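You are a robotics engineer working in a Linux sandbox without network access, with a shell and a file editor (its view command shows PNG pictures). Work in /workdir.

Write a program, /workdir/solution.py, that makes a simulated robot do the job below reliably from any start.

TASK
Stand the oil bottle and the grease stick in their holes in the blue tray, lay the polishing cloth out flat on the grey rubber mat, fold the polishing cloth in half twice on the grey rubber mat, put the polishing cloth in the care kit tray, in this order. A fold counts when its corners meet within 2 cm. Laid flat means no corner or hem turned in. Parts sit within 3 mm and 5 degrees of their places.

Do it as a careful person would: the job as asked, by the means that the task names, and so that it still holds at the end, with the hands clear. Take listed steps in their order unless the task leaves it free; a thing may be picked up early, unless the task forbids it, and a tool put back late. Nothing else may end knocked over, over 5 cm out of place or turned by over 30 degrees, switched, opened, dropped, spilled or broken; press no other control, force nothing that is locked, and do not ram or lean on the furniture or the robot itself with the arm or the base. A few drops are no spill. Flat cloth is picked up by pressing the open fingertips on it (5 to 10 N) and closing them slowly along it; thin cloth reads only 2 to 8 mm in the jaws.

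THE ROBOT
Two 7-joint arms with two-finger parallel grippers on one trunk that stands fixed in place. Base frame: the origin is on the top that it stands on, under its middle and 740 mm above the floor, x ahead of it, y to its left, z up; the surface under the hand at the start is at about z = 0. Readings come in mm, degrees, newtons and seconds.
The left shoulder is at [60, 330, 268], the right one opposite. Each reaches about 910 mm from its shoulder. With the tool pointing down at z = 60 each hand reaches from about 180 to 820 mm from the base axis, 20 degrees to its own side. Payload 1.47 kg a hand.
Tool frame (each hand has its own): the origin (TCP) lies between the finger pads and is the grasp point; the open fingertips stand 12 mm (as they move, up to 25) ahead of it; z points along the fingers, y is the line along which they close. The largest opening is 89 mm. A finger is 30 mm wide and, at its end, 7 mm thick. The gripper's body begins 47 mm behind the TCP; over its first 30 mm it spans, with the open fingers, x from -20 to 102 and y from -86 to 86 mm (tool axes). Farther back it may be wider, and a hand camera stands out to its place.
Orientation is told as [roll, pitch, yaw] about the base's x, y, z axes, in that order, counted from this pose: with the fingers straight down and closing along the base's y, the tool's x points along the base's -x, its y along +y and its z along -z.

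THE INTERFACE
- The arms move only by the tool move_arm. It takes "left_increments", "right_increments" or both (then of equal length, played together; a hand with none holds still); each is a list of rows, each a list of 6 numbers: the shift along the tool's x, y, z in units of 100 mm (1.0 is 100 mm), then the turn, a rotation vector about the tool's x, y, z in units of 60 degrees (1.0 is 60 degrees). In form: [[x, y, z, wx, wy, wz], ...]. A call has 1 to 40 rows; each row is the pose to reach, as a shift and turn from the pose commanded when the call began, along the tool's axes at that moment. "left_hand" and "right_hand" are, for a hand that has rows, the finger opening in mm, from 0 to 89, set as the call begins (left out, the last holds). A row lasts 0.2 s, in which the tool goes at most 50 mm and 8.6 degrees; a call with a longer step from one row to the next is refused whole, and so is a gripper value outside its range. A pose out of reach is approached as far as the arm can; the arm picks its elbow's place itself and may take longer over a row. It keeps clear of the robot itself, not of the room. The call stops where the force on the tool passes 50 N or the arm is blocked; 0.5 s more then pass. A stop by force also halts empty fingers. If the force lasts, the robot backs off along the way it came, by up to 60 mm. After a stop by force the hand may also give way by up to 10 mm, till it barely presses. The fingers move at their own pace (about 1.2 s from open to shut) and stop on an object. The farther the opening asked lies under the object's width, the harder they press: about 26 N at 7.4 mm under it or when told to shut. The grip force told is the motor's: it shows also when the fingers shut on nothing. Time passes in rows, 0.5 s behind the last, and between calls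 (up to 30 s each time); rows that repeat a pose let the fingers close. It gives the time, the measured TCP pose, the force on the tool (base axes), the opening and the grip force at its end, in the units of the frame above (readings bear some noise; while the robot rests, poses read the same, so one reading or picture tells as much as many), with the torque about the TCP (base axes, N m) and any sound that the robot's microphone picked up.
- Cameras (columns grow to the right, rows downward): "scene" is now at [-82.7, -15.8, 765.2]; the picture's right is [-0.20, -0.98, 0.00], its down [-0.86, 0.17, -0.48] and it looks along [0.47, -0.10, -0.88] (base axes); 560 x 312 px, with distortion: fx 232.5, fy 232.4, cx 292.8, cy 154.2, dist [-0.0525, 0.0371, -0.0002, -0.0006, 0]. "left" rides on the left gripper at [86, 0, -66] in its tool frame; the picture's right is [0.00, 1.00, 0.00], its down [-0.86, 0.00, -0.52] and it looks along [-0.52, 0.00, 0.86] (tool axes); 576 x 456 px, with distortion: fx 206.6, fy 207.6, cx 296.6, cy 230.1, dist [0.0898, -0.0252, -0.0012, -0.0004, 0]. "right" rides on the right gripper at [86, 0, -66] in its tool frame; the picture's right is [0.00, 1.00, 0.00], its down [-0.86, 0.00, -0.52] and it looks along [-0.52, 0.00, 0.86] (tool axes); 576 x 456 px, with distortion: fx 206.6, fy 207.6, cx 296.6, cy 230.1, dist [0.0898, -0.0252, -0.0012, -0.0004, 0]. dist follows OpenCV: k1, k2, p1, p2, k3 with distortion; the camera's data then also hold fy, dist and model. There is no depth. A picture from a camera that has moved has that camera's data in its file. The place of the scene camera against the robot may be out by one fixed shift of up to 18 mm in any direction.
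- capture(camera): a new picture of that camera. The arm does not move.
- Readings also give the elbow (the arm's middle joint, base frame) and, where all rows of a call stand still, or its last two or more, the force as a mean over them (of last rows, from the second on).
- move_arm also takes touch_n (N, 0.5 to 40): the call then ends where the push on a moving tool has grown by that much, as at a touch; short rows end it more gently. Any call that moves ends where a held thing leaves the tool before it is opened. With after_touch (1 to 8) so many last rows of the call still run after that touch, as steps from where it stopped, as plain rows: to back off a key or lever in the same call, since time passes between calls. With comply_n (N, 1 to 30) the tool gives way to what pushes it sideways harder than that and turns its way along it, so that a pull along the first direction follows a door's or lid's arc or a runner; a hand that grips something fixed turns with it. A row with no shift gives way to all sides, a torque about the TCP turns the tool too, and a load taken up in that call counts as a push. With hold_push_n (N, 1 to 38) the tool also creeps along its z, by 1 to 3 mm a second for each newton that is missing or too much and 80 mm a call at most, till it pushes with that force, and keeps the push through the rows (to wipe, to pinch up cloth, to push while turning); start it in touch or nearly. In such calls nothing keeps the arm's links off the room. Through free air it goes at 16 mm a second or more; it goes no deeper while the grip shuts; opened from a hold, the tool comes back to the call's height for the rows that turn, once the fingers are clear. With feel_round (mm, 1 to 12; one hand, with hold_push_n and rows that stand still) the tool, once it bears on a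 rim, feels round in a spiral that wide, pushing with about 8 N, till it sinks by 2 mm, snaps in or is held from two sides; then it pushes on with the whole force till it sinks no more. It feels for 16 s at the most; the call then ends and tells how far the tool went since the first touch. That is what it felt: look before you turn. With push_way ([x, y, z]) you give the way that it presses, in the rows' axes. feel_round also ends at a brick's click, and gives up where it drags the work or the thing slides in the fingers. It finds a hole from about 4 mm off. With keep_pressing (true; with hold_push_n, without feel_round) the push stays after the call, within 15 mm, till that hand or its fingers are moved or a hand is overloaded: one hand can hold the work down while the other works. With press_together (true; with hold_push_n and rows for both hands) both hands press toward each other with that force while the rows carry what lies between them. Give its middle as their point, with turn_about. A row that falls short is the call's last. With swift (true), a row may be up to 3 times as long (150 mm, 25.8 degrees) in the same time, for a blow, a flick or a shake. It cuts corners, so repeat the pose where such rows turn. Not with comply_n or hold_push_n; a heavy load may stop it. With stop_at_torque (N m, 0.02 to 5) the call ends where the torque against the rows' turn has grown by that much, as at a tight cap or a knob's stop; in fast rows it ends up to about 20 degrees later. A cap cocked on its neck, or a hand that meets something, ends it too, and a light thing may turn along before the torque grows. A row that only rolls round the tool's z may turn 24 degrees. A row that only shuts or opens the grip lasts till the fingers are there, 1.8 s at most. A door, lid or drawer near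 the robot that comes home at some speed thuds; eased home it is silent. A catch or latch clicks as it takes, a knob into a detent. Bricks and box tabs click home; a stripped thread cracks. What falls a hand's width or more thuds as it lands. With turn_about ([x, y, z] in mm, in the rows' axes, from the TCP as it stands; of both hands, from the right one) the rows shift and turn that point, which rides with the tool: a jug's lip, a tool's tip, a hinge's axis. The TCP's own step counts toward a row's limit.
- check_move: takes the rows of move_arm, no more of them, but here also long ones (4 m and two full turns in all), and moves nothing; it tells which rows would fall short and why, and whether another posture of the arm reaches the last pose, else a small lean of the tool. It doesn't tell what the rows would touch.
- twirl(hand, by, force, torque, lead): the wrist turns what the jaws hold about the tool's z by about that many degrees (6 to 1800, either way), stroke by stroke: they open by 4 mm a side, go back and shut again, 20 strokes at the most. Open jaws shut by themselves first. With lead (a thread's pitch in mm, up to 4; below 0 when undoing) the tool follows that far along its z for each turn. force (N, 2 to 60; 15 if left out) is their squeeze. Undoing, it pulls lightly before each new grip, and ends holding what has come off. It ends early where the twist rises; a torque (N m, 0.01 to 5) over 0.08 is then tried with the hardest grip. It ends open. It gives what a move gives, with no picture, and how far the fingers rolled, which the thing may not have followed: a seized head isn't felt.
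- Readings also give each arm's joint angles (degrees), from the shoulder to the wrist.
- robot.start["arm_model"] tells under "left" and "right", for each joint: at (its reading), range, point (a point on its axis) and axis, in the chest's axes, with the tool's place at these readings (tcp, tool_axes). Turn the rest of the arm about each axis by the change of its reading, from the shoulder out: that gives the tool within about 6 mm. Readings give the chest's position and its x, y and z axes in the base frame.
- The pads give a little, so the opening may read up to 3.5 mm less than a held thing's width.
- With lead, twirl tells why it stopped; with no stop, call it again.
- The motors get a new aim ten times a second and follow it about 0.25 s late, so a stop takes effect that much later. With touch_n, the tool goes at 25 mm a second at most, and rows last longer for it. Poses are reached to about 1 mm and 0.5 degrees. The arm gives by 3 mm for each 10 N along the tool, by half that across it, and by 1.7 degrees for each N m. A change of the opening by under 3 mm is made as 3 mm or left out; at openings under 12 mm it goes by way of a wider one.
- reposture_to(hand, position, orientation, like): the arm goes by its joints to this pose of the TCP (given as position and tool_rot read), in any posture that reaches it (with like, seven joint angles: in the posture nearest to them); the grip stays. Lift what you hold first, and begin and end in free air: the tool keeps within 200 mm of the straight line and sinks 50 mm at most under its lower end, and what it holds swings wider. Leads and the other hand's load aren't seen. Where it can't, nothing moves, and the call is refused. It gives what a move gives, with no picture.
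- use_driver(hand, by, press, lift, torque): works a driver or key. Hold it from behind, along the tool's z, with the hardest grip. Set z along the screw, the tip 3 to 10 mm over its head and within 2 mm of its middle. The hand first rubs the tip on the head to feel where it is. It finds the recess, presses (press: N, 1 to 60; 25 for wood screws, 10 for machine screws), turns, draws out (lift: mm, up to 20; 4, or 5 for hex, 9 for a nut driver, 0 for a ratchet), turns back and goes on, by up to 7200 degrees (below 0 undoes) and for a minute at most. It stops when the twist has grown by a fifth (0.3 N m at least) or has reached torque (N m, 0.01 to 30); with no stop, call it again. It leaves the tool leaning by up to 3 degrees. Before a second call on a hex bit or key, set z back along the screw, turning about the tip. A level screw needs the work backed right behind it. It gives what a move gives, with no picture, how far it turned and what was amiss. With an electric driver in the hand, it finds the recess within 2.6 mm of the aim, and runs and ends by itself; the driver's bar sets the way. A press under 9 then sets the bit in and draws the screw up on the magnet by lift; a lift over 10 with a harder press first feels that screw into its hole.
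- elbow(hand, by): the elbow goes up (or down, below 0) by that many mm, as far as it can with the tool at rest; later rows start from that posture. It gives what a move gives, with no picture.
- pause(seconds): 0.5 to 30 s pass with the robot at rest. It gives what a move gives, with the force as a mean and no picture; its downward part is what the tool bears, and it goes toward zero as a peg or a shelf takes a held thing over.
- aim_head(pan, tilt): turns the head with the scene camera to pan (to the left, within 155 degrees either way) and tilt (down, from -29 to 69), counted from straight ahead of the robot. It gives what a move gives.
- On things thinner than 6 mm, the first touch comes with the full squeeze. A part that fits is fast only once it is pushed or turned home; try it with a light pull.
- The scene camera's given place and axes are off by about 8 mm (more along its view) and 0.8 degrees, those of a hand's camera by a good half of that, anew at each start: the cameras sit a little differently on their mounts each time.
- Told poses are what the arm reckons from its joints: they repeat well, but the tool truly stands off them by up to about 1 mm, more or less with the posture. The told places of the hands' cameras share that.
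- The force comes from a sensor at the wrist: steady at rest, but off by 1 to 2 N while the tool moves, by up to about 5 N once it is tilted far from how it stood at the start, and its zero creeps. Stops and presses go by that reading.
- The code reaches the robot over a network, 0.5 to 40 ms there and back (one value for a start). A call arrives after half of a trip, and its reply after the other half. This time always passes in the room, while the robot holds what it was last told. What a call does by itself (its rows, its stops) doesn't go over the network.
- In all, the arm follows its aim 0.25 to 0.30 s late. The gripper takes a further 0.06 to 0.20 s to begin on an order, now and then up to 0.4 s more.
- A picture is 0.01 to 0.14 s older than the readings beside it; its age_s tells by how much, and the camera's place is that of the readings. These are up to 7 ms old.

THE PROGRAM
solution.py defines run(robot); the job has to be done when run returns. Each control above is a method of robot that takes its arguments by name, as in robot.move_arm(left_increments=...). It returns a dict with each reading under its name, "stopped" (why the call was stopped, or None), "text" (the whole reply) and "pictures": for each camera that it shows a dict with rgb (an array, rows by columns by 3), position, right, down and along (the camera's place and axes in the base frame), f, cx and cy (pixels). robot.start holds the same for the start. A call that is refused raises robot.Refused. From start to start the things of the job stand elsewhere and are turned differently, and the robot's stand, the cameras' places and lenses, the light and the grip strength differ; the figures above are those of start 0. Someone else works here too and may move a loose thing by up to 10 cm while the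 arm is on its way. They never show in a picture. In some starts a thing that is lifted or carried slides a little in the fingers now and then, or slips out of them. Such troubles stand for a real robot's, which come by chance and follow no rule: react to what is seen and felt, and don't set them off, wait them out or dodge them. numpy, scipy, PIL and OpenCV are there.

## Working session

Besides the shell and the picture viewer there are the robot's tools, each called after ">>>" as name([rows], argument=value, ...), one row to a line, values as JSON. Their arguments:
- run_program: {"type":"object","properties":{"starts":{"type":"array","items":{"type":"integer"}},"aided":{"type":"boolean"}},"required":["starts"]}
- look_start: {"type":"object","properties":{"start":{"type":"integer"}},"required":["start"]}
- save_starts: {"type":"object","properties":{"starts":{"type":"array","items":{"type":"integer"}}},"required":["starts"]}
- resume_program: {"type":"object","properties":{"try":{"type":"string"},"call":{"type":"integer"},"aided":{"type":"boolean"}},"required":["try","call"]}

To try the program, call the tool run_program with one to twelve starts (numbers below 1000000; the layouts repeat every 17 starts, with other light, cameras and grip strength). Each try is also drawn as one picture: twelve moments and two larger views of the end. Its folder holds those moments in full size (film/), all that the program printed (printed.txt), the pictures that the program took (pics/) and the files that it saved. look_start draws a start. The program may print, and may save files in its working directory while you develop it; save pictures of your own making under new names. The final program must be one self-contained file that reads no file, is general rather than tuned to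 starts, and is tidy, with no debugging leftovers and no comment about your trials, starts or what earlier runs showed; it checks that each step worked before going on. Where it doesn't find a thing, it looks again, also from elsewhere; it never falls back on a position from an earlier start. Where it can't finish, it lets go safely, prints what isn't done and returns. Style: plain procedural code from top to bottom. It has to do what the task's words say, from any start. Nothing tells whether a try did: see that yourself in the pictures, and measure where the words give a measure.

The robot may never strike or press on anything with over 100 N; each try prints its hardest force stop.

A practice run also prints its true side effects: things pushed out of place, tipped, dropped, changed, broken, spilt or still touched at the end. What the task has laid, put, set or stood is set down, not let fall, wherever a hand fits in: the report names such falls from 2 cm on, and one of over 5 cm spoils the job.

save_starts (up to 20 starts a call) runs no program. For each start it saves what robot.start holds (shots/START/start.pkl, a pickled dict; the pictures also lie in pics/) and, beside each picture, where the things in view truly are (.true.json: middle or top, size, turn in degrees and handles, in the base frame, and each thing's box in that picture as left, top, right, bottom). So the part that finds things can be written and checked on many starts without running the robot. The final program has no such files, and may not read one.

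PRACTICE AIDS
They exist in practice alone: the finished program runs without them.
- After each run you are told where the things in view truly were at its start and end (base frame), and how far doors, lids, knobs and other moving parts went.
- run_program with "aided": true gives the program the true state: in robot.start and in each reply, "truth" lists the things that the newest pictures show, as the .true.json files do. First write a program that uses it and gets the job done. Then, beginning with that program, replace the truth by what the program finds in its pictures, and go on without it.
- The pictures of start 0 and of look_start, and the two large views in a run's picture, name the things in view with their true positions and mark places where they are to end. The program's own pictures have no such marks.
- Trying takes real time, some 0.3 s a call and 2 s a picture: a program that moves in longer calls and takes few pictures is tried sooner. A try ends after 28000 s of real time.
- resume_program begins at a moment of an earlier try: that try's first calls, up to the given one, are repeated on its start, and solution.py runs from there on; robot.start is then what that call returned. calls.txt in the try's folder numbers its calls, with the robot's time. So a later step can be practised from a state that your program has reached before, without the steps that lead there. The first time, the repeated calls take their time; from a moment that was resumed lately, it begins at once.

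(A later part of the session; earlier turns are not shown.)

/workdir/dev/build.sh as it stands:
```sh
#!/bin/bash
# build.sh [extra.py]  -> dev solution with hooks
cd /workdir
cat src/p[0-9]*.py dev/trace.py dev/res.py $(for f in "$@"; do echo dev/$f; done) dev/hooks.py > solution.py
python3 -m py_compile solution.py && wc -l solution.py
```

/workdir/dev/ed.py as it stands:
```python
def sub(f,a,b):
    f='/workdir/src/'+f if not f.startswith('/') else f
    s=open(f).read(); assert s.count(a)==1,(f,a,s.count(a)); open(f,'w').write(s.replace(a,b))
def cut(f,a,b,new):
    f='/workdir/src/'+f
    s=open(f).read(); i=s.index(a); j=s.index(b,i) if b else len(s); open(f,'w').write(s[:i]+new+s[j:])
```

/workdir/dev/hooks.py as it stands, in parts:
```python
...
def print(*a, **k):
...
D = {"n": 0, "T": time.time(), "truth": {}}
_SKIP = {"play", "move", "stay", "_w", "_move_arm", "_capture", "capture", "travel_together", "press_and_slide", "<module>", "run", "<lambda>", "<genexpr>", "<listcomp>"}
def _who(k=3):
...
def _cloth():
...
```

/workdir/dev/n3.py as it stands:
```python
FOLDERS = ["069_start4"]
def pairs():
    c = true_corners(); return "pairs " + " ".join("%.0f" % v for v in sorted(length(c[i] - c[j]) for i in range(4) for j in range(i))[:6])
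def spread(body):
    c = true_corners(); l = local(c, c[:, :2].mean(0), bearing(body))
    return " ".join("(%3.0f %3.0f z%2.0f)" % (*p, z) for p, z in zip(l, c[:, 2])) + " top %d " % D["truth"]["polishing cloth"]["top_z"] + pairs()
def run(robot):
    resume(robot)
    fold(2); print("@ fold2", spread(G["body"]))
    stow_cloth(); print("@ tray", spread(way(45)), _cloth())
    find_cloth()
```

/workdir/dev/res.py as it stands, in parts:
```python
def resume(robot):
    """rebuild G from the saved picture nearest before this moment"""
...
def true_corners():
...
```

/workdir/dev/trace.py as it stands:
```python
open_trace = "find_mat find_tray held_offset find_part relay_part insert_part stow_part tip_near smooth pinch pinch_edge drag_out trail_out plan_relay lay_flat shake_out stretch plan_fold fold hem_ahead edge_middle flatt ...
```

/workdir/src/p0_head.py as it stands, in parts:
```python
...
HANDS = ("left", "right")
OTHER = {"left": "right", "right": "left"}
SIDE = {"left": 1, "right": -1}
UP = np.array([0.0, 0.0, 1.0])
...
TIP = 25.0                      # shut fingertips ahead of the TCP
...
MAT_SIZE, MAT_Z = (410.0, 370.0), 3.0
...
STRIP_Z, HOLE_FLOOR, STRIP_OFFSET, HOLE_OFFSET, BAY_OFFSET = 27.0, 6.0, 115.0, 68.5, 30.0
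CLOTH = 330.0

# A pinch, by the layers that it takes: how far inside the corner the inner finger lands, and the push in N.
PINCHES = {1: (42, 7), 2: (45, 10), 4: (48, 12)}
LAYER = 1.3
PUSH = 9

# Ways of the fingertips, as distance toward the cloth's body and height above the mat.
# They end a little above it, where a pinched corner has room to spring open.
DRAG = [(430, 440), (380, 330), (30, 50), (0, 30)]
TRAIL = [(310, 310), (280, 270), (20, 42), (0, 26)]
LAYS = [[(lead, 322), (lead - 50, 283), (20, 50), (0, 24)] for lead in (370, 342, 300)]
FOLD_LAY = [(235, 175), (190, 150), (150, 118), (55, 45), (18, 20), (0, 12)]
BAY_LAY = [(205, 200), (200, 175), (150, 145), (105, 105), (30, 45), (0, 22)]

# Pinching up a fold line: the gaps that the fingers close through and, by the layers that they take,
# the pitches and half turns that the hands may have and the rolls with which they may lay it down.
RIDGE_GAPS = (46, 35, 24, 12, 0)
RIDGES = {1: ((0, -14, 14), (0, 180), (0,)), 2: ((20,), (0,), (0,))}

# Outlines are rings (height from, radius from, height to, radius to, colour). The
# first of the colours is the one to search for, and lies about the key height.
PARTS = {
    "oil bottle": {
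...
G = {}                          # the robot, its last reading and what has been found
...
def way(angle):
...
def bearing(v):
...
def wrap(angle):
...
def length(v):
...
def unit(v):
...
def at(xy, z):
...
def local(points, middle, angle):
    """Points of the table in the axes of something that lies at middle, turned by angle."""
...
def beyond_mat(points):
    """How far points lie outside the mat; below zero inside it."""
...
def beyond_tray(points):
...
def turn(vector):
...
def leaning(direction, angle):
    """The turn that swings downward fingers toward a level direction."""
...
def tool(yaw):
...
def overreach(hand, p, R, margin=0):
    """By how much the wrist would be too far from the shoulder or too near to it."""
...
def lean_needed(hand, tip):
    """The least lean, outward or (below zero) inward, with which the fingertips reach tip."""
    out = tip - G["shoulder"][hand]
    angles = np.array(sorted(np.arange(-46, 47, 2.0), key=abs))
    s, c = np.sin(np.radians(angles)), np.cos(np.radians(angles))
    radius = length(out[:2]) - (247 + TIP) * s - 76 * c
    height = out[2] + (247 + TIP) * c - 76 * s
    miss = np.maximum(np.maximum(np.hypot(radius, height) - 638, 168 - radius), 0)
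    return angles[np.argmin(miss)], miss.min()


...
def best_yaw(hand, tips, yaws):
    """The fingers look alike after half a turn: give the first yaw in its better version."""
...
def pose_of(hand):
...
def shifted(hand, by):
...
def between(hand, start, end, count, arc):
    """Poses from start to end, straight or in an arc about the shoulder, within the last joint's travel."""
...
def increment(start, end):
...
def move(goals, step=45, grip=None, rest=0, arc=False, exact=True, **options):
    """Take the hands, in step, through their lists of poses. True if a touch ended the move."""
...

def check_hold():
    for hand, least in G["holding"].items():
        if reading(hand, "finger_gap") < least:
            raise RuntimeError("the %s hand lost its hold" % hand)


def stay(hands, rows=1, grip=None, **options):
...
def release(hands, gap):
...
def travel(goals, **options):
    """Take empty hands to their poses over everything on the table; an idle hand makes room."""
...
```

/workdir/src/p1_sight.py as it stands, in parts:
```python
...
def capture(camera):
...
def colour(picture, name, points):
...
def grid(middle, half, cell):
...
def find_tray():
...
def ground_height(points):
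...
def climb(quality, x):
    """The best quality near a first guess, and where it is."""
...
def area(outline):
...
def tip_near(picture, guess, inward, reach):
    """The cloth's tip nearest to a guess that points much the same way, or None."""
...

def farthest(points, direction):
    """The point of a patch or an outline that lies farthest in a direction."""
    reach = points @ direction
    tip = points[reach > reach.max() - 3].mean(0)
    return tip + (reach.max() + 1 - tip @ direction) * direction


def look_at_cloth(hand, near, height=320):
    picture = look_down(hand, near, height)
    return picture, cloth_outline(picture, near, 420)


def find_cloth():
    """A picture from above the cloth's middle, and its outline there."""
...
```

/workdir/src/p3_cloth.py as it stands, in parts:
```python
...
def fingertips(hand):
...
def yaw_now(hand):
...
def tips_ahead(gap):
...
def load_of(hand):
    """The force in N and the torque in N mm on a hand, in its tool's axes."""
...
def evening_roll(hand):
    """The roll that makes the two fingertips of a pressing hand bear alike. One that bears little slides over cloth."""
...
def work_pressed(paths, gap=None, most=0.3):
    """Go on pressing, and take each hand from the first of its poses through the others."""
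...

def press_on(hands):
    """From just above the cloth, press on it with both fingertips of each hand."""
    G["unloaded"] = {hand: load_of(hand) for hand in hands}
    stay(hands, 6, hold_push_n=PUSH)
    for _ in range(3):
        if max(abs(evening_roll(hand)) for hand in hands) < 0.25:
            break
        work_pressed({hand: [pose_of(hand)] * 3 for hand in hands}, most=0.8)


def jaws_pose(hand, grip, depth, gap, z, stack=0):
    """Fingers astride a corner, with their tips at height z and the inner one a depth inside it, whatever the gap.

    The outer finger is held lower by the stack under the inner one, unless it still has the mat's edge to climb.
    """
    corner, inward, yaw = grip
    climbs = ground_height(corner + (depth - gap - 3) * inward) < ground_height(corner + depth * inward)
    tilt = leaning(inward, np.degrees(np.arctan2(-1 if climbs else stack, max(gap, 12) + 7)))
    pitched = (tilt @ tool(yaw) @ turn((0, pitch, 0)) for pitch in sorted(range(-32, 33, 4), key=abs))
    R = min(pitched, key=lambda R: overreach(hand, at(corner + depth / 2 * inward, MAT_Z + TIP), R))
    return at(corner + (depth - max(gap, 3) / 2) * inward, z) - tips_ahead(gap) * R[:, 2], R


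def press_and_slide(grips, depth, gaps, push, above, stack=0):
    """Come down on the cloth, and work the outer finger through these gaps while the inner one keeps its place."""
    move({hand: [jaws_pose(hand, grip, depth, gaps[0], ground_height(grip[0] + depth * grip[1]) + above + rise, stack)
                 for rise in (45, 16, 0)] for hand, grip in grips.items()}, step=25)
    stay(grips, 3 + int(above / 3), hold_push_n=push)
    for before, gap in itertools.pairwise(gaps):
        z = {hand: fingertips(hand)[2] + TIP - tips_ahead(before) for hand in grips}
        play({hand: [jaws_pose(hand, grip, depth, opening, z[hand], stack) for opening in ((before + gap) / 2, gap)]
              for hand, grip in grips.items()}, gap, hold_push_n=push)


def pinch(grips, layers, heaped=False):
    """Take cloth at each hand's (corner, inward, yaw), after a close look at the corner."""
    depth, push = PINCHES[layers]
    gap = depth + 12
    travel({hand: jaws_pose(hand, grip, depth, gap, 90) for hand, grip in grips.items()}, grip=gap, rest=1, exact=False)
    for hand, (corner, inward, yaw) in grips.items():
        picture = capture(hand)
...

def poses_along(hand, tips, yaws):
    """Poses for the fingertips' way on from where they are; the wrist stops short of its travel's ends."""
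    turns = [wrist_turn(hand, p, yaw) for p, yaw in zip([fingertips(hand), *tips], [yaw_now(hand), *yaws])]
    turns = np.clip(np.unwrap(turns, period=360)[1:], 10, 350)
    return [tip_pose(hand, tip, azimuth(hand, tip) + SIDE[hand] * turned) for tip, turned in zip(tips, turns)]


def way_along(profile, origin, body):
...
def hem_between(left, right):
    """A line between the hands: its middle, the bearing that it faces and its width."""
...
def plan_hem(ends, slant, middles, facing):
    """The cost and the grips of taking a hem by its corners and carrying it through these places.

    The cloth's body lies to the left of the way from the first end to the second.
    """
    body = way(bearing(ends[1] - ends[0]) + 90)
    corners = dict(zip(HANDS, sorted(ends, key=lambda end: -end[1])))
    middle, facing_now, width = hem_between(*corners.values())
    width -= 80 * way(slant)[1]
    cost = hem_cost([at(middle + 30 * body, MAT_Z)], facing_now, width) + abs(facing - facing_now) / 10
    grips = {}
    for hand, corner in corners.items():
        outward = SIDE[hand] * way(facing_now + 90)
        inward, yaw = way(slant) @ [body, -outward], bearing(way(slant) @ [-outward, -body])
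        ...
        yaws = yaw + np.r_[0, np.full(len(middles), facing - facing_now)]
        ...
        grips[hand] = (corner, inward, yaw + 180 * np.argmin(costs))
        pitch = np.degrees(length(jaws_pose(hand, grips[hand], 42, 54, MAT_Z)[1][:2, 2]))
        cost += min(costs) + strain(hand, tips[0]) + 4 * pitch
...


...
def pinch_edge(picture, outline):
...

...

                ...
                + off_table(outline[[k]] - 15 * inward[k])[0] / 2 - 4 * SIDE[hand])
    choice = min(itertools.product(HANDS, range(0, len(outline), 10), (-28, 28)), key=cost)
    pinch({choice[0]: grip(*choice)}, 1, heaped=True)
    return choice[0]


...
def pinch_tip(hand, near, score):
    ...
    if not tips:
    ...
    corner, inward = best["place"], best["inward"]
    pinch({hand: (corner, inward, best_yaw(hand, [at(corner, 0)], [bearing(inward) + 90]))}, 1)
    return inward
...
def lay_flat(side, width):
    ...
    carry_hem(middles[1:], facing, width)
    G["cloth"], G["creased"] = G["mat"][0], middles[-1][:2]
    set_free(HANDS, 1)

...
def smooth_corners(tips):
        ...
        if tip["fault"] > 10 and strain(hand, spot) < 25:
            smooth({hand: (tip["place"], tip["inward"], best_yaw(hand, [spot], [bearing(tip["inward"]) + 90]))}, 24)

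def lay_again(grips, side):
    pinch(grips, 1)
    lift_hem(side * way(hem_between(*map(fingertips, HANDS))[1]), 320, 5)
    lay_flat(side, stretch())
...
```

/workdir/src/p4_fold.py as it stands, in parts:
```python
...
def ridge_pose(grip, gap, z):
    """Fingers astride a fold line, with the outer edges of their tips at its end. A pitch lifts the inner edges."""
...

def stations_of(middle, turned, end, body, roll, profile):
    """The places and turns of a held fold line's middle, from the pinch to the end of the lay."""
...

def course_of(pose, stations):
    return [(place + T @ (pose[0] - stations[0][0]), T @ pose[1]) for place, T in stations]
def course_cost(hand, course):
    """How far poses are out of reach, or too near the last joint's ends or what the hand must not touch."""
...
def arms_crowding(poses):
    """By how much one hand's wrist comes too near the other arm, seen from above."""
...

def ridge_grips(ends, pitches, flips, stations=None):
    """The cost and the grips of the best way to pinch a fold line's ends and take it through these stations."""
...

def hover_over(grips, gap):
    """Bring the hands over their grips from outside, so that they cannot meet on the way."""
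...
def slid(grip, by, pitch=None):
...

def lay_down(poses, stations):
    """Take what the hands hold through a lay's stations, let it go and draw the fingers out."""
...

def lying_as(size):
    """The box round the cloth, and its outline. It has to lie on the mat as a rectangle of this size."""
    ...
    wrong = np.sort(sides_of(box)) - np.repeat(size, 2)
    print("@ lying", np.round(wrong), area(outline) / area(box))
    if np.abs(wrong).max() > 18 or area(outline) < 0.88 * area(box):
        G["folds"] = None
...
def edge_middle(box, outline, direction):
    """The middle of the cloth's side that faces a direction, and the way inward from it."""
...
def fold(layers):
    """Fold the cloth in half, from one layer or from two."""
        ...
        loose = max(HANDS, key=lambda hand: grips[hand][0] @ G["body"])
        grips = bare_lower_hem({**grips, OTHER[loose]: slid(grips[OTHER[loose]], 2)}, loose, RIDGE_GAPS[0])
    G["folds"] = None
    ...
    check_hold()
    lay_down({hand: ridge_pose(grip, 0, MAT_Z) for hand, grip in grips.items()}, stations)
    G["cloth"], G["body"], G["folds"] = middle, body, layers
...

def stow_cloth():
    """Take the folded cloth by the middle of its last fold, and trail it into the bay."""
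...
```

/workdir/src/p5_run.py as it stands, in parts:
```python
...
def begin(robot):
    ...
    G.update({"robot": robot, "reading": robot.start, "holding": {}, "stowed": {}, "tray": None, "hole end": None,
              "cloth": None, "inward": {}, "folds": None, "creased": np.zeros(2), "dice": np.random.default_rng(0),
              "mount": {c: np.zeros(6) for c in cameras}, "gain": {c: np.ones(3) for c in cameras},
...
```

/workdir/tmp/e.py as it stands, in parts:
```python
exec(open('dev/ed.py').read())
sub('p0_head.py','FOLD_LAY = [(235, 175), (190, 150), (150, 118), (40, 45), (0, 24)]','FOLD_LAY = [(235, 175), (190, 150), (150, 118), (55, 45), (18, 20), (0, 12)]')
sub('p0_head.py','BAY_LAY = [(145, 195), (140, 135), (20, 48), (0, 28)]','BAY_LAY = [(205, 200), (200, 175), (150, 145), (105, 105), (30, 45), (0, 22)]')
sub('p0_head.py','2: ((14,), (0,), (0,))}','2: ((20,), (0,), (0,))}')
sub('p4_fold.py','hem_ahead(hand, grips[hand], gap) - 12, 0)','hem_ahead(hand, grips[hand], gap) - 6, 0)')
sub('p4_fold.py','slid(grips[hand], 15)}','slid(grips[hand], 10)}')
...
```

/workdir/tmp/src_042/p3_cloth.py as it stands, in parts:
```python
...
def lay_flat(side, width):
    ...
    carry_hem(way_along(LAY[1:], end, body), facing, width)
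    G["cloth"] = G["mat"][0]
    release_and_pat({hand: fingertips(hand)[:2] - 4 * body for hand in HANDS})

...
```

```bash
cd /workdir && cp -r src old/src_$(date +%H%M)
python3 - <<'E'
exec(open('dev/ed.py').read())
cut('p0_head.py','# A pinch, by the layers','# Outlines are rings','''LAYER = 1.3
PUSH = 9                        # N, of the fingertips on cloth
DEPTH = 42                      # how far inside an edge the inner finger lands for a pinch
PINCH_GAPS = (54, 38, 25, 14, 0)
RIDGE_GAPS = (46, 35, 24, 12, 0)

# Ways of the fingertips, as distance toward the cloth's body and height above the mat.
# They end a little above it, where a pinched edge has room to spring open.
DRAG = [(430, 440), (380, 330), (30, 50), (0, 30)]
TRAIL = [(310, 310), (280, 270), (20, 42), (0, 26)]
LAYS = [[(lead, 322), (lead - 50, 283), (20, 50), (0, 24)] for lead in (370, 342, 300)]
FOLD_LAY = [(235, 175), (190, 150), (150, 118), (45, 45), (0, 24)]
INTO_BAY = [(215, 70), (150, 70), (70, 52), (20, 34), (0, 22)]

# By the layers that a fold takes: the half turns that the hands may have, and the rolls with which they may lay it down.
FLIPS = {1: (0, 180), 2: (0,)}
ROLLS = {1: (0,), 2: (28, 20, 12)}

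''')
sub('p0_head.py','''def check_hold():''','''def in_reach(goals):
    """Whether the hands can go through their lists of poses, in step, from where they are."""
    rows = {}
    for hand, poses in goals.items():
        legs = [between(hand, *leg, 3, k == 0) for k, leg in enumerate(itertools.pairwise([pose_of(hand), *poses]))]
        rows[hand + "_increments"] = [increment(pose_of(hand), pose).tolist() for leg in legs for pose in leg]
    try:
        return "short" not in G["robot"].check_move(**rows)["text"]
    except G["robot"].Refused:
        return False


def check_hold():''')

cut('p3_cloth.py','def press_on(hands):','def poses_along(','''def press_on(hands):
    """From just above the cloth, press on it with both fingertips of each hand."""
    G["unloaded"] = {hand: load_of(hand) for hand in hands}
    for _ in range(3):
        stay(hands, 6, hold_push_n=PUSH)
        if min(G["unloaded"][hand][0, 2] - load_of(hand)[0, 2] for hand in hands) > PUSH / 2:
            break
    else:
        raise RuntimeError("the fingertips met nothing to press on")
    for _ in range(3):
        if max(abs(evening_roll(hand)) for hand in hands) < 0.25:
            break
        work_pressed({hand: [pose_of(hand)] * 3 for hand in hands}, most=0.8)


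def jaws_pose(hand, grip, depth, gap, z, stack=0):
    """Fingers astride an edge, with their tips at height z and the inner one a depth inside it, whatever the gap.

    The outer finger is held lower by the stack under the inner one, unless it still has the mat's edge to climb.
    """
    edge, inward, yaw = grip
    climbs = ground_height(edge + (depth - gap - 3) * inward) < ground_height(edge + depth * inward)
    tilt = leaning(inward, np.degrees(np.arctan2(-1 if climbs else stack, max(gap, 12) + 7)))
    pitched = (tool(yaw) @ turn((0, pitch, 0)) for pitch in sorted(range(-32, 33, 4), key=abs))
    R = tilt @ min(pitched, key=lambda R: overreach(hand, at(edge + depth / 2 * inward, MAT_Z + TIP), R, 10))
    return at(edge + (depth - max(gap, 3) / 2) * inward, z) - tips_ahead(gap) * R[:, 2], R


def press_and_slide(grips, depth, gaps, above, stack=0):
    """Come down on the cloth, and work the outer finger through these gaps while the inner one keeps its place."""
    move({hand: [jaws_pose(hand, grip, depth, gaps[0], ground_height(grip[0] + depth * grip[1]) + above + rise, stack)
                 for rise in (45, 16, 0)] for hand, grip in grips.items()}, step=25, rest=2)
    press_on(grips)
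    for before, gap in itertools.pairwise(gaps):
        work_pressed({hand: [jaws_pose(hand, grip, depth, opening, 0, stack) for opening in (before, (before + gap) / 2, gap)]
                      for hand, grip in grips.items()}, gap)


def hover_for_pinch(grips):
    travel({hand: jaws_pose(hand, grip, DEPTH, PINCH_GAPS[0], 90) for hand, grip in grips.items()},
           grip=PINCH_GAPS[0], rest=1, exact=False)


def close_on(grips, picture_of, above, stack):
    """Pinch the cloth at each hand's (edge, inward, yaw), if the pictures show its edge there."""
    for hand, (edge, inward, _) in grips.items():
        inside, outside = colour(picture_of[hand], "yellow", at(edge + np.outer((DEPTH - 8, -25), inward), MAT_Z))
        if inside < 0.5 or outside > 0.5:
            raise RuntimeError("the cloth is no longer where it was")
    press_and_slide(grips, DEPTH, PINCH_GAPS, above, stack)
    for hand, (_, inward, yaw) in grips.items():
        G["holding"][hand], G["inward"][hand] = 1.0, bearing(inward) - yaw
    check_hold()


def pinch_corners(grips):
    """Take a corner with each hand, after a close look at it."""
    hover_for_pinch(grips)
    pictures = {hand: capture(hand) for hand in grips}
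    for hand, (corner, inward, yaw) in grips.items():
        seen = tip_near(pictures[hand], corner, inward, 25)
        grips[hand] = (corner if seen is None else seen, inward, yaw)
    close_on(grips, pictures, 8, LAYER)


def smooth(grips, inside=24, gaps=(40, 52, 64, 74)):
    """Press the outer finger on the cloth, this far inside its edge, and draw it outward."""
    depth = inside + gaps[0]
    travel({hand: jaws_pose(hand, grip, depth, gaps[0], 58) for hand, grip in grips.items()}, grip=gaps[0], rest=1, exact=False)
    press_and_slide(grips, depth, gaps, 10)
    move({hand: [shifted(hand, 60 * UP)] for hand in grips})


def grip_now(hand):
    """The edge that a hand holds, as it will lie when it is flat again."""
    inward = way(yaw_now(hand) + G["inward"][hand])
    return fingertips(hand)[:2] - (DEPTH - 1.5) * inward, inward, yaw_now(hand)


def set_free(hands):
    """Let the held corners spring open, and smooth them down."""
    grips = {hand: grip_now(hand) for hand in hands}
    release(hands, 45)
    smooth(grips)


''')
sub('p3_cloth.py','''    choice = min(itertools.product(HANDS, range(0, len(outline), 10), (-28, 28)), key=cost)
    pinch({choice[0]: grip(*choice)}, 1, heaped=True)
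    return choice[0]''','''    hand, k, slant = min(itertools.product(HANDS, range(0, len(outline), 10), (-28, 28)), key=cost)
    grips = {hand: grip(hand, k, slant)}
    hover_for_pinch(grips)
    close_on(grips, {hand: capture(hand)}, 20, LAYER)
    return hand''')
sub('p3_cloth.py','''    pinch({hand: (corner, inward, best_yaw(hand, [at(corner, 0)], [bearing(inward) + 90]))}, 1)''','''    pinch_corners({hand: (corner, inward, best_yaw(hand, [at(corner, 0)], [bearing(inward) + 90]))})''')
sub('p3_cloth.py','''    G["cloth"], G["creased"] = G["mat"][0], middles[-1][:2]
    set_free(HANDS, 1)''','''    G["cloth"] = G["mat"][0]
    set_free(HANDS)''')
sub('p3_cloth.py','''[bearing(tip["inward"]) + 90]))}, 24)''','''[bearing(tip["inward"]) + 90]))})''')
sub('p3_cloth.py','''    pinch(grips, 1)
''','''    pinch_corners(grips)
''')
sub('p3_cloth.py','jaws_pose(hand, grips[hand], 42, 54, MAT_Z)','jaws_pose(hand, grips[hand], DEPTH, PINCH_GAPS[0], MAT_Z)')
sub('p5_run.py',''' "creased": np.zeros(2),''','')
cut('p1_sight.py','def farthest(','def look_at_cloth(','')

cut('p4_fold.py','def stations_of(','def course_of(','''def stations_of(middle, turned, end, body, roll):
    """The places and turns of a held fold line's middle, from the pinch to the end of the lay."""
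    places = way_along(FOLD_LAY, end, body)
    places[-1][2] -= 0.3 * roll
    top = at(middle, places[0][2])
    turns = [leaning(body, share * roll) @ turn(share * turned * UP) for share in (0.33, 0.67, 1)]
    return ([(at(middle, MAT_Z), np.eye(3)), (top, np.eye(3))]
            + [(top + share * (places[0] - top), T) for share, T in zip((0.33, 0.67), turns)]
            + [(place, turns[-1]) for place in places])


''')
cut('p4_fold.py','def ridge_grips(','def hover_over(','''def pitches_for(inward, loose):
    """The pitches that suit a fold line's end: on one layer, at loose hems, or on the crease of a fold."""
    return (0, -14, 14) if loose is None else (20,) if inward @ loose < 0 else (8,)


def ridge_grips(ends, loose, stations=None):
    """The cost, grips and courses of the best way to pinch a fold line's ends and take it through these stations.

    Where the cloth is folded already, loose points from its crease to its hems.
    """
    grips, courses, total = {}, {}, 0
    for hand, end in ends.items():
        options, inward = [], unit(ends[OTHER[hand]] - end)
        for pitch, flip in itertools.product(pitches_for(inward, loose), FLIPS[1 if loose is None else 2]):
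            pose = ridge_pose((end, inward, pitch, flip), 0, MAT_Z)
            course = course_of(pose, stations) if stations else [pose]
            options.append((course_cost(hand, course) + abs(pitch) + flip / 10, (end, inward, pitch, flip), course))
        cost, grips[hand], courses[hand] = min(options, key=lambda option: option[0])
        total += cost
    return total + max(arms_crowding(dict(zip(courses, poses))) for poses in zip(*courses.values())), grips, courses


def sequel_cost(layers, middle, body):
    """How badly it suits the next step that a fold lies at middle, with its hems toward body."""
    if layers == 2:
        return abs(wrap(bearing(body) - bearing(-way_into_bay()))) / 3
    return min(ridge_grips({hand: middle + a * SIDE[hand] * CLOTH / 4 * body for hand in HANDS}, body)[0] for a in (-1, 1))


def plan_fold(lines, layers):
    """The best grips on one of these fold lines, and the stations of a lay that leaves the cloth well on the mat."""
    loose = None if layers == 1 else G["body"]
    choices = [dict(zip(HANDS, ends)) for line in lines for ends in (line, line[::-1])]
    choices = sorted(choices, key=lambda ends: ridge_grips(ends, loose)[0])[:len(lines)]
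    middles = G["mat"][0] + grid((0, 0), 70, 70).reshape(-1, 2) @ [way(G["mat"][1]), way(G["mat"][1] + 90)]
    plans = []
    for facing, side, middle in itertools.product(range(-90, 91, 15), (1, -1), middles):
        body, across = side * way(facing), way(facing + 90)
        margin = -beyond_mat([middle + (a * body + b * across * 2 / layers) * CLOTH / 4 for a in (-1, 1) for b in (-1, 1)]).max()
        cost = 2 * max(25 - margin, 0) + length(middle - G["mat"][0]) / 20 + sequel_cost(layers, middle, body)
        for ends, roll in itertools.product(choices * int(margin > 4), ROLLS[layers]):
            centre, facing_now, _ = hem_between(*ends.values())
            stations = stations_of(centre, wrap(facing - facing_now), middle - (CLOTH / 4 - 25) * body, body, roll)
            awkward, grips, courses = ridge_grips(ends, loose, stations)
            awkward += 3 * max(30 - beyond_tray([stations[4][0][:2] + a * across * CLOTH / 2 / layers for a in (-1, 1)]).min(), 0)
            plans.append((cost + awkward + abs(wrap(facing - facing_now)) / 10 - roll, courses, grips, stations, middle, body))
    plans.sort(key=lambda plan: plan[0])
    return next((plan for plan in plans[:25] if in_reach(plan[1])), plans[0])[2:]


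''')
cut('p4_fold.py','def lay_down(','def lying_as(','''def lay_down(grips, stations):
    """Take the held fold line, a little slack, through a lay's stations. Let it go and draw the fingers out."""
    courses = {hand: course_of((pose_of(hand)[0] + at(grip[1], 0), ridge_pose(grip, 0, 0)[1]), stations) for hand, grip in grips.items()}
    move({hand: course[1:5] for hand, course in courses.items()}, step=30, rest=2)
    move({hand: course[5:] for hand, course in courses.items()}, step=25, rest=1)
    release(grips, 36)
    move({hand: [shifted(hand, -50 * pose_of(hand)[1][:, 2])] for hand in grips})


''')
sub('p4_fold.py','''    print("@ lying", np.round(wrong), area(outline) / area(box))
''','')
sub('p4_fold.py','slid(grips[OTHER[loose]], 2)','slid(grips[OTHER[loose]], 9)')
sub('p4_fold.py','''    lay_down({hand: ridge_pose(grip, 0, MAT_Z) for hand, grip in grips.items()}, stations)''','''    lay_down(grips, stations)''')
cut('p4_fold.py','def stow_cloth():',None,'''def bay_middle():
    return G["tray"][0] + BAY_OFFSET * way(G["tray"][1])


def way_into_bay():
    """The direction from the mat into the bay, square to one of its low walls."""
    return max((way(G["tray"][1] + angle) for angle in (90, 180, 270)), key=lambda entry: entry @ (bay_middle() - G["mat"][0]))


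def stow_cloth():
    """Take the folded cloth by the middle of its last fold, and draw it over the tray's wall into the bay."""
    find_tray()
    edge, inward = edge_middle(*lying_as((CLOTH / 2, CLOTH / 2)), -G["body"])
    entry = way_into_bay()
    tips = [at(edge + 20 * inward, 50), *way_along(INTO_BAY, bay_middle() + 42 * entry, -entry)]
    turns = np.r_[0, np.full(len(INTO_BAY), wrap(bearing(-entry) - bearing(inward)))]
    grips = {"left": (edge, inward, best_yaw("left", tips, bearing(inward) + 90 + turns))}
    hover_for_pinch(grips)
    picture = capture("left")
    G["folds"] = None
    close_on(grips, {"left": picture}, 16, 4 * LAYER)
    move({"left": poses_along("left", tips, yaw_now("left") + turns)}, step=20, rest=1)
    release(["left"], 45)
    move({"left": [shifted("left", 70 * UP)]})
    G["cloth"] = bay_middle()
''')
E
cat > tmp/t6.py <<'E'
exec(open('/workdir/dev/load.py').read())
in_reach=lambda g: True
for s in (4,1,3):
    d=pickle.load(open(sorted(glob.glob('/workdir/runs/051_start%d/v*.pkl'%s))[-1],'rb')); G.update(d['G'])
    c,a=G['mat']; T=time.time()
    lines=[[c+165*way(a+k),c-165*way(a+k)] for k in (0,90)]
    grips,stations,middle,body=plan_fold(lines,1); G['body']=body
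    print(c.round(),'t%.1f'%(time.time()-T),{h:(g[0].round(),g[2],g[3]) for h,g in grips.items()},middle,round(bearing(body)),[round(course_cost(h,course_of(ridge_pose(g,0,3),stations))) for h,g in grips.items()]); T=time.time()
    grips,stations,middle,body=plan_fold([[middle+82*body,middle-82*body]],2)
    print('    t%.1f'%(time.time()-T),{h:(g[0].round(),g[2],g[3]) for h,g in grips.items()},middle,round(bearing(body)),'roll',round(np.degrees(np.arccos(stations[-1][1][2,2]))),[round(course_cost(h,course_of(ridge_pose(g,0,3),stations))) for h,g in grips.items()])
E
python3 tmp/t6.py
```

```text
[491.   4.] t1.4 {'left': (array([608., 121.]), 0, 0), 'right': (array([ 375., -113.]), 0, 180)} [491.49   3.8 ] 120 [2, 1]
    t1.4 {'left': (array([450.,  75.]), 20, 0), 'right': (array([532., -67.]), 8, 0)} [491.49   3.8 ] -180 roll 28 [4, 4]
[421.   4.] t1.3 {'left': (array([538., 121.]), 0, 0), 'right': (array([ 305., -112.]), 0, 180)} [421.32   4.4 ] 120 [2, 1]
    t1.4 {'left': (array([380.,  75.]), 20, 0), 'right': (array([462., -67.]), 8, 0)} [421.32   4.4 ] -180 roll 28 [4, 4]
[295. 200.] t1.6 {'left': (array([295., 365.]), 14, 0), 'right': (array([294.,  35.]), 0, 0)} [364.6  200.11] 0 [63, 4]
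    t1.6 {'left': (array([447., 200.]), 20, 0), 'right': (array([283., 200.]), 8, 0)} [364.39 130.11] -75 roll 20 [1, 4]
```

```bash
cd /workdir && sed -i 's/ pinch pinch_edge/ pinch_corners close_on in_reach pinch_edge/' dev/trace.py && sed -i 's/"press_and_slide", "<module>"/"press_and_slide", "work_pressed", "<module>"/' dev/hooks.py && dev/build.sh n3.py
```

```text
1770 solution.py
```

>>> resume_program(try="069_start4", call=163, aided=true)

```text
start 4: the program ran to its end; ended at 365 s after 38 calls; force stops 0; side effects: ck cloth is still touched; picture: runs/076_start4/film.png
truly, at the start (base frame, mm): rail oil bottle middle [424.0, -268.0, 47.0], turned 171.0 degrees; grease stick middle [254.0, -351.0, 32.0], turned 160.0 degrees; polishing cloth middle [185.0, -189.0, 21.0], its own corners [[85.0, -235.0, 1.0], [143.0, -126.0, 1.0], [287.0, -209.0, 1.0], [263.0, -322.0, 1.0]], 32% lying open; grey rubber mat top [491.0, 4.0, 3.0], turned 45.0 degrees; care kit tray top [767.0, 223.0, 4.0], turned 45.0 degrees
truly, at the end (base frame, mm): rail oil bottle middle [616.0, 278.0, 53.0], turned -119.0 degrees; grease stick middle [712.0, 374.0, 38.0], turned -105.0 degrees; polishing cloth middle [741.0, 206.0, 9.0], its own corners [[632.0, 199.0, 16.0], [633.0, 201.0, 22.0], [631.0, 201.0, 29.0], [641.0, 210.0, 20.0]], 25% lying open; grey rubber mat top [491.0, 4.0, 3.0], turned 45.0 degrees; care kit tray top [767.0, 223.0, 4.0], turned 45.0 degrees; care kit tray middle [746.0, 244.0, 15.0], turned 45.0 degrees
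@ resumed /workdir/runs/069_start4/v004_l_look_at_cloth-find_cloth-lying.pkl
@ fold2 ( -3   3 z 4) (  2   0 z 8) (  8  -4 z10) ( -7   0 z14) top 36 pairs 7 7 11 11 14 16
CRASH ^^^^^^^^^^
  File "solution.py", line 1700, in run
    stow_cloth(); print("@ tray", spread(way(45)), _cloth())
    ~~~~~~~~~~^^
  File "solution.py", line 1757, in _w
    try: out = f(*a, **k)
               ~^^^^^^^^^
  File "solution.py", line 1626, in stow_cloth
    move({"left": poses_along("left", tips, yaw_now("left") + turns)}, step=20, rest=1)
    ~~~~^^^^^^^^^^^^^^^^^^^^^^^^^^^^^^^^^^^^^^^^^^^^^^^^^^^^^^^^^^^^^^^^^^^^^^^^^^^^^^^
  File "solution.py", line 278, in move
    raise RuntimeError("the %s hand fell short of its aim" % hand)
RuntimeError: the left hand fell short of its aim

END C [[632,199,16],[633,201,22],[631,201,29],[641,210,20]] top 31 open 0.25 r [616 278  53] t0 g [712 374  38] t0 real 189
```

```bash
cd /workdir; R=$(ls -d runs/* | tail -1); cut -c1-230 $R/log.txt | tail -45; python3 dev/tv2.py 2 150 0.6 $(ls $R/v*look_at*.pkl | tail -2)
```

```text
  333.7 move_arm<release | l [564.7  74.   43.3] [-29 -18 -80] F[-1  1  0] g36.5/0 | r [565.1 -57.   41.1] [28 -7 86] F[ 0  0 -1] g35.9/0  C [[410,79,4],[405,82,8],[399,86,10],[414,82,14]] top 36 open 0.26
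  334.7 move_arm<lay_down | l [586.3  91.1  85.2] [-29 -18 -80] F[-1  0  0] g36.5/0 | r [588.  -64.2  84.6] [28 -7 86] F[ 0  0 -1] g35.9/0  C [[410,79,4],[405,82,8],[399,86,10],[414,82,14]] top 36 open 0.26
>> fold (2) -> None (cpu 2.0, real 105)
@ fold2 ( -3   3 z 4) (  2   0 z 8) (  8  -4 z10) ( -7   0 z14) top 36 pairs 7 7 11 11 14 16
  335.8 move_arm<travel | r [588.3 -63.6 150.1] [28 -7 86] F[ 0  0 -1] g35.9/0  
  339.3 move_arm<travel | r [ 404.5 -490.9  300.4] [ 0  0 52] F[0 0 0] g88.7/0  
  340.3 move_arm<travel | l [586.3  90.9 150. ] [-29 -18 -80] F[0 1 0] g36.5/0  
  342.4 move_arm<travel | l [738.8 287.3 305.7] [  8  -1 -85] F[ 0 -1 -1] g88.7/0  
  PIC v004_l_find_tray-stow_cloth
>> find_tray () -> None (cpu 0.9, real 115)
  345.9 move_arm<travel | l [486.2  61.5 342.9] [  0   0 -85] F[0 0 0] g88.7/0  
  PIC v005_l_look_at_cloth-find_cloth-lying
>> edge_middle ([[397.5 -92. ]
 [574.5 -92. ]
 [574.5  85.8]
 [397.5  85.8]], <(660, 2)>, [1. 0.]) -> ([570.6  -3.1], [-1.  0.]) (cpu 0.0, real 119)
  351.9 move_arm<travel | l [555.8  -2.8 111.4] [ 0  0 90] F[ 0  0 -1] g54.0/0  
  PIC v006_l_stow_cloth
  353.9 move_arm<close_on | l [557.1  -3.   41.4] [ 5  0 90] F[ 0  0 -1] g54.0/0  C [[410,79,4],[405,82,8],[399,86,10],[414,82,14]] top 36 open 0.26
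  355.6 move_arm<press_on | l [558.3  -3.3  26.5] [ 4  0 90] F[0 1 7] g55.3/3  C [[410,79,4],[405,82,8],[399,86,10],[414,82,14]] top 22 open 0.27
  356.6 move_arm<close_on | l [554.1  -2.7  29.2] [ 5  0 90] F[ 6 -1  5] g39.1/3  C [[410,79,4],[405,82,8],[399,86,11],[414,82,14]] top 21 open 0.27
  357.5 move_arm<close_on | l [551.1  -2.7  30.3] [ 8  0 90] F[7 0 8] g24.9/3  C [[410,79,4],[405,82,8],[399,86,11],[415,82,15]] top 23 open 0.26
  358.5 move_arm<close_on | l [548.   -2.7  30.2] [12  0 90] F[8 0 9] g14.8/4  C [[410,79,4],[405,82,8],[399,86,10],[414,82,15]] top 24 open 0.26
  359.4 move_arm<close_on | l [542.3  -2.6  30. ] [13  0 90] F[8 0 8] g12.3/23  C [[410,79,4],[402,81,9],[396,86,11],[411,81,15]] top 26 open 0.25
>> close_on ({left: ([570.6  -3.1], [-1.  0.], 450.00)}, {left: <>}, 16, 5.20) -> None (cpu 0.1, real 151)
  365.2 move_arm<stow_cloth | l [788.5 253.1  37.9] [ -3   4 135] F[0 0 0] g12.0/23  C [[632,199,16],[633,201,22],[631,201,29],[641,210,20]] top 31 open 0.25
!! stow_cloth raised the left hand fell short of its aim
CRASH Traceback (most recent call last):
  File "solution.py", line 1766, in run
    try: _run(_Robot(robot))
         ~~~~^^^^^^^^^^^^^^^
  File "solution.py", line 1700, in run
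    stow_cloth(); print("@ tray", spread(way(45)), _cloth())
    ~~~~~~~~~~^^
  File "solution.py", line 1757, in _w
    try: out = f(*a, **k)
               ~^^^^^^^^^
  File "solution.py", line 1626, in stow_cloth
    move({"left": poses_along("left", tips, yaw_now("left") + turns)}, step=20, rest=1)
    ~~~~^^^^^^^^^^^^^^^^^^^^^^^^^^^^^^^^^^^^^^^^^^^^^^^^^^^^^^^^^^^^^^^^^^^^^^^^^^^^^^^
  File "solution.py", line 278, in move
    raise RuntimeError("the %s hand fell short of its aim" % hand)
RuntimeError: the left hand fell short of its aim

END C [[632,199,16],[633,201,22],[631,201,29],[641,210,20]] top 31 open 0.25 r [616 278  53] t0 g [712 374  38] t0 real 189
```

```bash
cd /workdir && R=runs/076_start4; grep -n "in_reach\|plan_fold" $R/log.txt | cut -c1-60,200-400; python3 dev/tv2.py 2 150 0.6 $R/v005*.pkl $R/v006*.pkl; ls $R/film; python3 - <<'E'
import cv2,glob,numpy as np
a=cv2.imread('/workdir/tmp/a.png'); f=sorted(glob.glob('/workdir/runs/076_start4/film/*'))
print(f); b=cv2.imread(f[-1]); print(b.shape,a.shape)
b=cv2.resize(b,(a.shape[1],int(b.shape[0]*a.shape[1]/b.shape[1]))); cv2.imwrite('/workdir/tmp/a.png',np.vstack([a,b]))
E
```

```text
12:>> in_reach ({left: (([447.3  78.3  31.2], <(3, 3)>), ([41.8 177.9], <(3, 3)>), ([412.3  81.8 145.9], <(3, 3)>), ([517.3  81.8  72.9], <(3, 3)>), ([562.3  81.8  43.5], <(3, 3)>)), right: (([519.2 -53.6  29.4], <(3, 3)>), ([519.2 -53.6 204.4], <(3, 3)>), ([45
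13:>> plan_fold ((([444.6  83.2], [524.6 -63.7])), 2) -> ({l], <(3, 3)>), ([428.3   7.8 178. ], <(3, 3)>), ([370.3   5.8 178. ], <(3, 3)>), ([314.    3.8 178. ], <(3, 3)>), ([359.    3.8 153. ], <(3, 3)>), ([399.    3.8 121. ], <(3, 3)>), ([504.    3.8  48. ], 
00_302s.png
01_302s.png
02_318s.png
03_318s.png
04_318s.png
05_336s.png
06_336s.png
07_354s.png
08_354s.png
09_354s.png
10_365s.png
11_365s.png
['/workdir/runs/076_start4/film/00_302s.png', '/workdir/runs/076_start4/film/01_302s.png', '/workdir/runs/076_start4/film/02_318s.png', '/workdir/runs/076_start4/film/03_318s.png', '/workdir/runs/076_start4/film/04_318s.png', '/workdir/runs/076_start4/film/05_336s.png', '/workdir/runs/076_start4/film/06_336s.png', '/workdir/runs/076_start4/film/07_354s.png', '/workdir/runs/076_start4/film/08_354s.png', '/workdir/runs/076_start4/film/09_354s.png', '/workdir/runs/076_start4/film/10_365s.png', '/workdir/runs/076_start4/film/11_365s.png']
(400, 640, 3) (501, 1002, 3)
```

View /workdir/tmp/a.png

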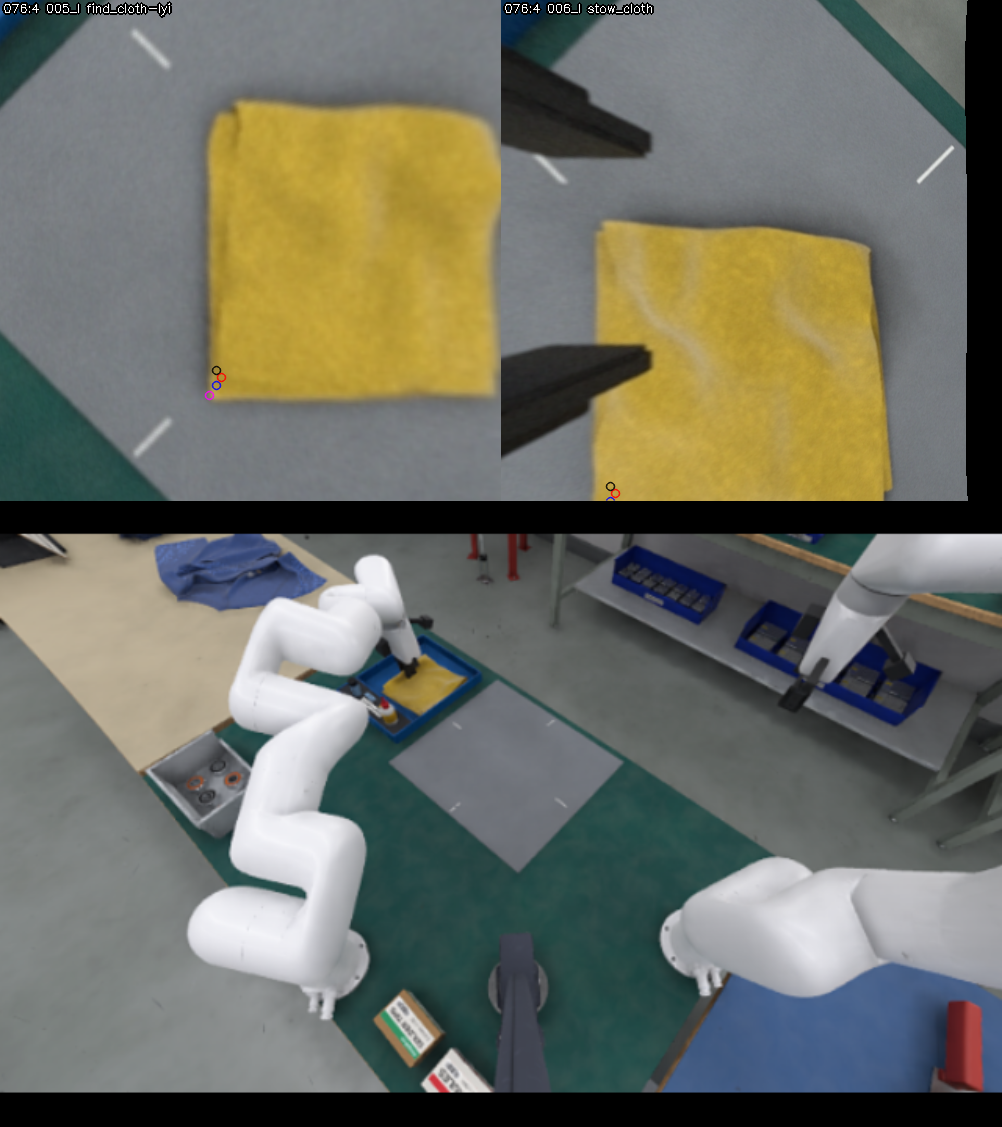

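```bash
cd /workdir && python3 - <<'E'
exec(open('dev/ed.py').read())
sub('p0_head.py','np.hypot(radius, height) - 638, 168 - radius)','np.hypot(radius, height) - 622, 172 - radius)')
sub('p4_fold.py','bay_middle() + 42 * entry','bay_middle() + 58 * entry')
E
grep -n "capture" runs/076_start4/calls.txt; cat > dev/n4.py <<'E'
FOLDERS = ["076_start4"]
def pairs():
    c = true_corners(); return "pairs " + " ".join("%.0f" % v for v in sorted(length(c[i] - c[j]) for i in range(4) for j in range(i))[:6])
def run(robot):
    resume(robot)
    stow_cloth(); print("@ tray", local(true_corners(), bay_middle(), 45), _cloth(), pairs())
    find_cloth()
E
dev/build.sh n4.py
```

```text
2:2 3.2 s capture
4:4 9.0 s capture
6:6 12.9 s capture
8:8 17.2 s capture
11:11 24.6 s capture
13:13 28.2 s capture
15:15 32.6 s capture
17:17 37.8 s capture
19:19 42.0 s capture
29:29 60.9 s capture
31:31 65.1 s capture
33:33 71.3 s capture
39:39 84.4 s capture
41:41 86.6 s capture
46:46 94.4 s capture
48:48 96.6 s capture
50:50 101.0 s capture
52:52 103.4 s capture
54:54 105.3 s capture
64:64 129.9 s capture
66:66 135.0 s capture
72:72 146.6 s capture
74:74 152.3 s capture
79:79 160.4 s capture
81:81 163.2 s capture
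83:83 166.2 s capture
85:85 168.6 s capture
94:94 189.3 s capture
96:96 191.3 s capture
110:110 218.6 s capture
112:112 221.4 s capture
139:139 265.2 s capture
143:143 267.1 s capture
146:146 273.9 s capture
147:147 273.9 s capture
163:163 301.6 s capture
165:165 302.8 s capture
169:169 308.9 s capture
175:175 315.8 s capture
190:190 342.4 s capture
192:192 345.9 s capture
194:194 351.9 s capture
1766 solution.py
```

>>> resume_program(try="076_start4", call=192, aided=true)

```text
start 4: the program ran to its end; ended at 373 s after 14 calls; force stops 0; side effects: ck cloth is still touched; picture: runs/077_start4/film.png
truly, at the start (base frame, mm): rail oil bottle middle [424.0, -268.0, 47.0], turned 171.0 degrees; grease stick middle [254.0, -351.0, 32.0], turned 160.0 degrees; polishing cloth middle [185.0, -189.0, 21.0], its own corners [[85.0, -235.0, 1.0], [143.0, -126.0, 1.0], [287.0, -209.0, 1.0], [263.0, -322.0, 1.0]], 32% lying open; grey rubber mat top [491.0, 4.0, 3.0], turned 45.0 degrees; care kit tray top [767.0, 223.0, 4.0], turned 45.0 degrees
truly, at the end (base frame, mm): rail oil bottle middle [616.0, 278.0, 53.0], turned -119.0 degrees; grease stick middle [712.0, 374.0, 38.0], turned -105.0 degrees; polishing cloth middle [753.0, 217.0, 9.0], its own corners [[643.0, 205.0, 5.0], [641.0, 202.0, 12.0], [637.0, 203.0, 14.0], [652.0, 218.0, 17.0]], 25% lying open; grey rubber mat top [491.0, 4.0, 3.0], turned 45.0 degrees; care kit tray top [767.0, 223.0, 4.0], turned 45.0 degrees; care kit tray middle [746.0, 244.0, 15.0], turned 45.0 degrees
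@ resumed /workdir/runs/076_start4/v005_l_look_at_cloth-find_cloth-lying.pkl
CRASH line 1696, in run
    stow_cloth(); print("@ tray", local(true_corners(), bay_middle(), 45), _cloth(), pairs())
    ~~~~~~~~~~^^
  File "solution.py", line 1753, in _w
    try: out = f(*a, **k)
               ~^^^^^^^^^
  File "solution.py", line 1626, in stow_cloth
    move({"left": poses_along("left", tips, yaw_now("left") + turns)}, step=20, rest=1)
    ~~~~^^^^^^^^^^^^^^^^^^^^^^^^^^^^^^^^^^^^^^^^^^^^^^^^^^^^^^^^^^^^^^^^^^^^^^^^^^^^^^^
  File "solution.py", line 278, in move
    raise RuntimeError("the %s hand fell short of its aim" % hand)
RuntimeError: the left hand fell short of its aim

END C [[643,205,5],[641,202,12],[637,203,14],[652,218,17]] top 35 open 0.25 r [616 278  53] t0 g [712 374  38] t0 real 207
```

```bash
cd /workdir; R=$(ls -d runs/* | tail -1); cut -c1-200 $R/log.txt | tail -16; python3 dev/tv2.py 1 170 0.6 $(ls $R/v*look_at*.pkl | tail -1)
```

```text
    try: _run(_Robot(robot))
         ~~~~^^^^^^^^^^^^^^^
  File "solution.py", line 1696, in run
    stow_cloth(); print("@ tray", local(true_corners(), bay_middle(), 45), _cloth(), pairs())
    ~~~~~~~~~~^^
  File "solution.py", line 1753, in _w
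    try: out = f(*a, **k)
               ~^^^^^^^^^
  File "solution.py", line 1626, in stow_cloth
    move({"left": poses_along("left", tips, yaw_now("left") + turns)}, step=20, rest=1)
    ~~~~^^^^^^^^^^^^^^^^^^^^^^^^^^^^^^^^^^^^^^^^^^^^^^^^^^^^^^^^^^^^^^^^^^^^^^^^^^^^^^^
  File "solution.py", line 278, in move
    raise RuntimeError("the %s hand fell short of its aim" % hand)
RuntimeError: the left hand fell short of its aim

END C [[643,205,5],[641,202,12],[637,203,14],[652,218,17]] top 35 open 0.25 r [616 278  53] t0 g [712 374  38] t0 real 207
```

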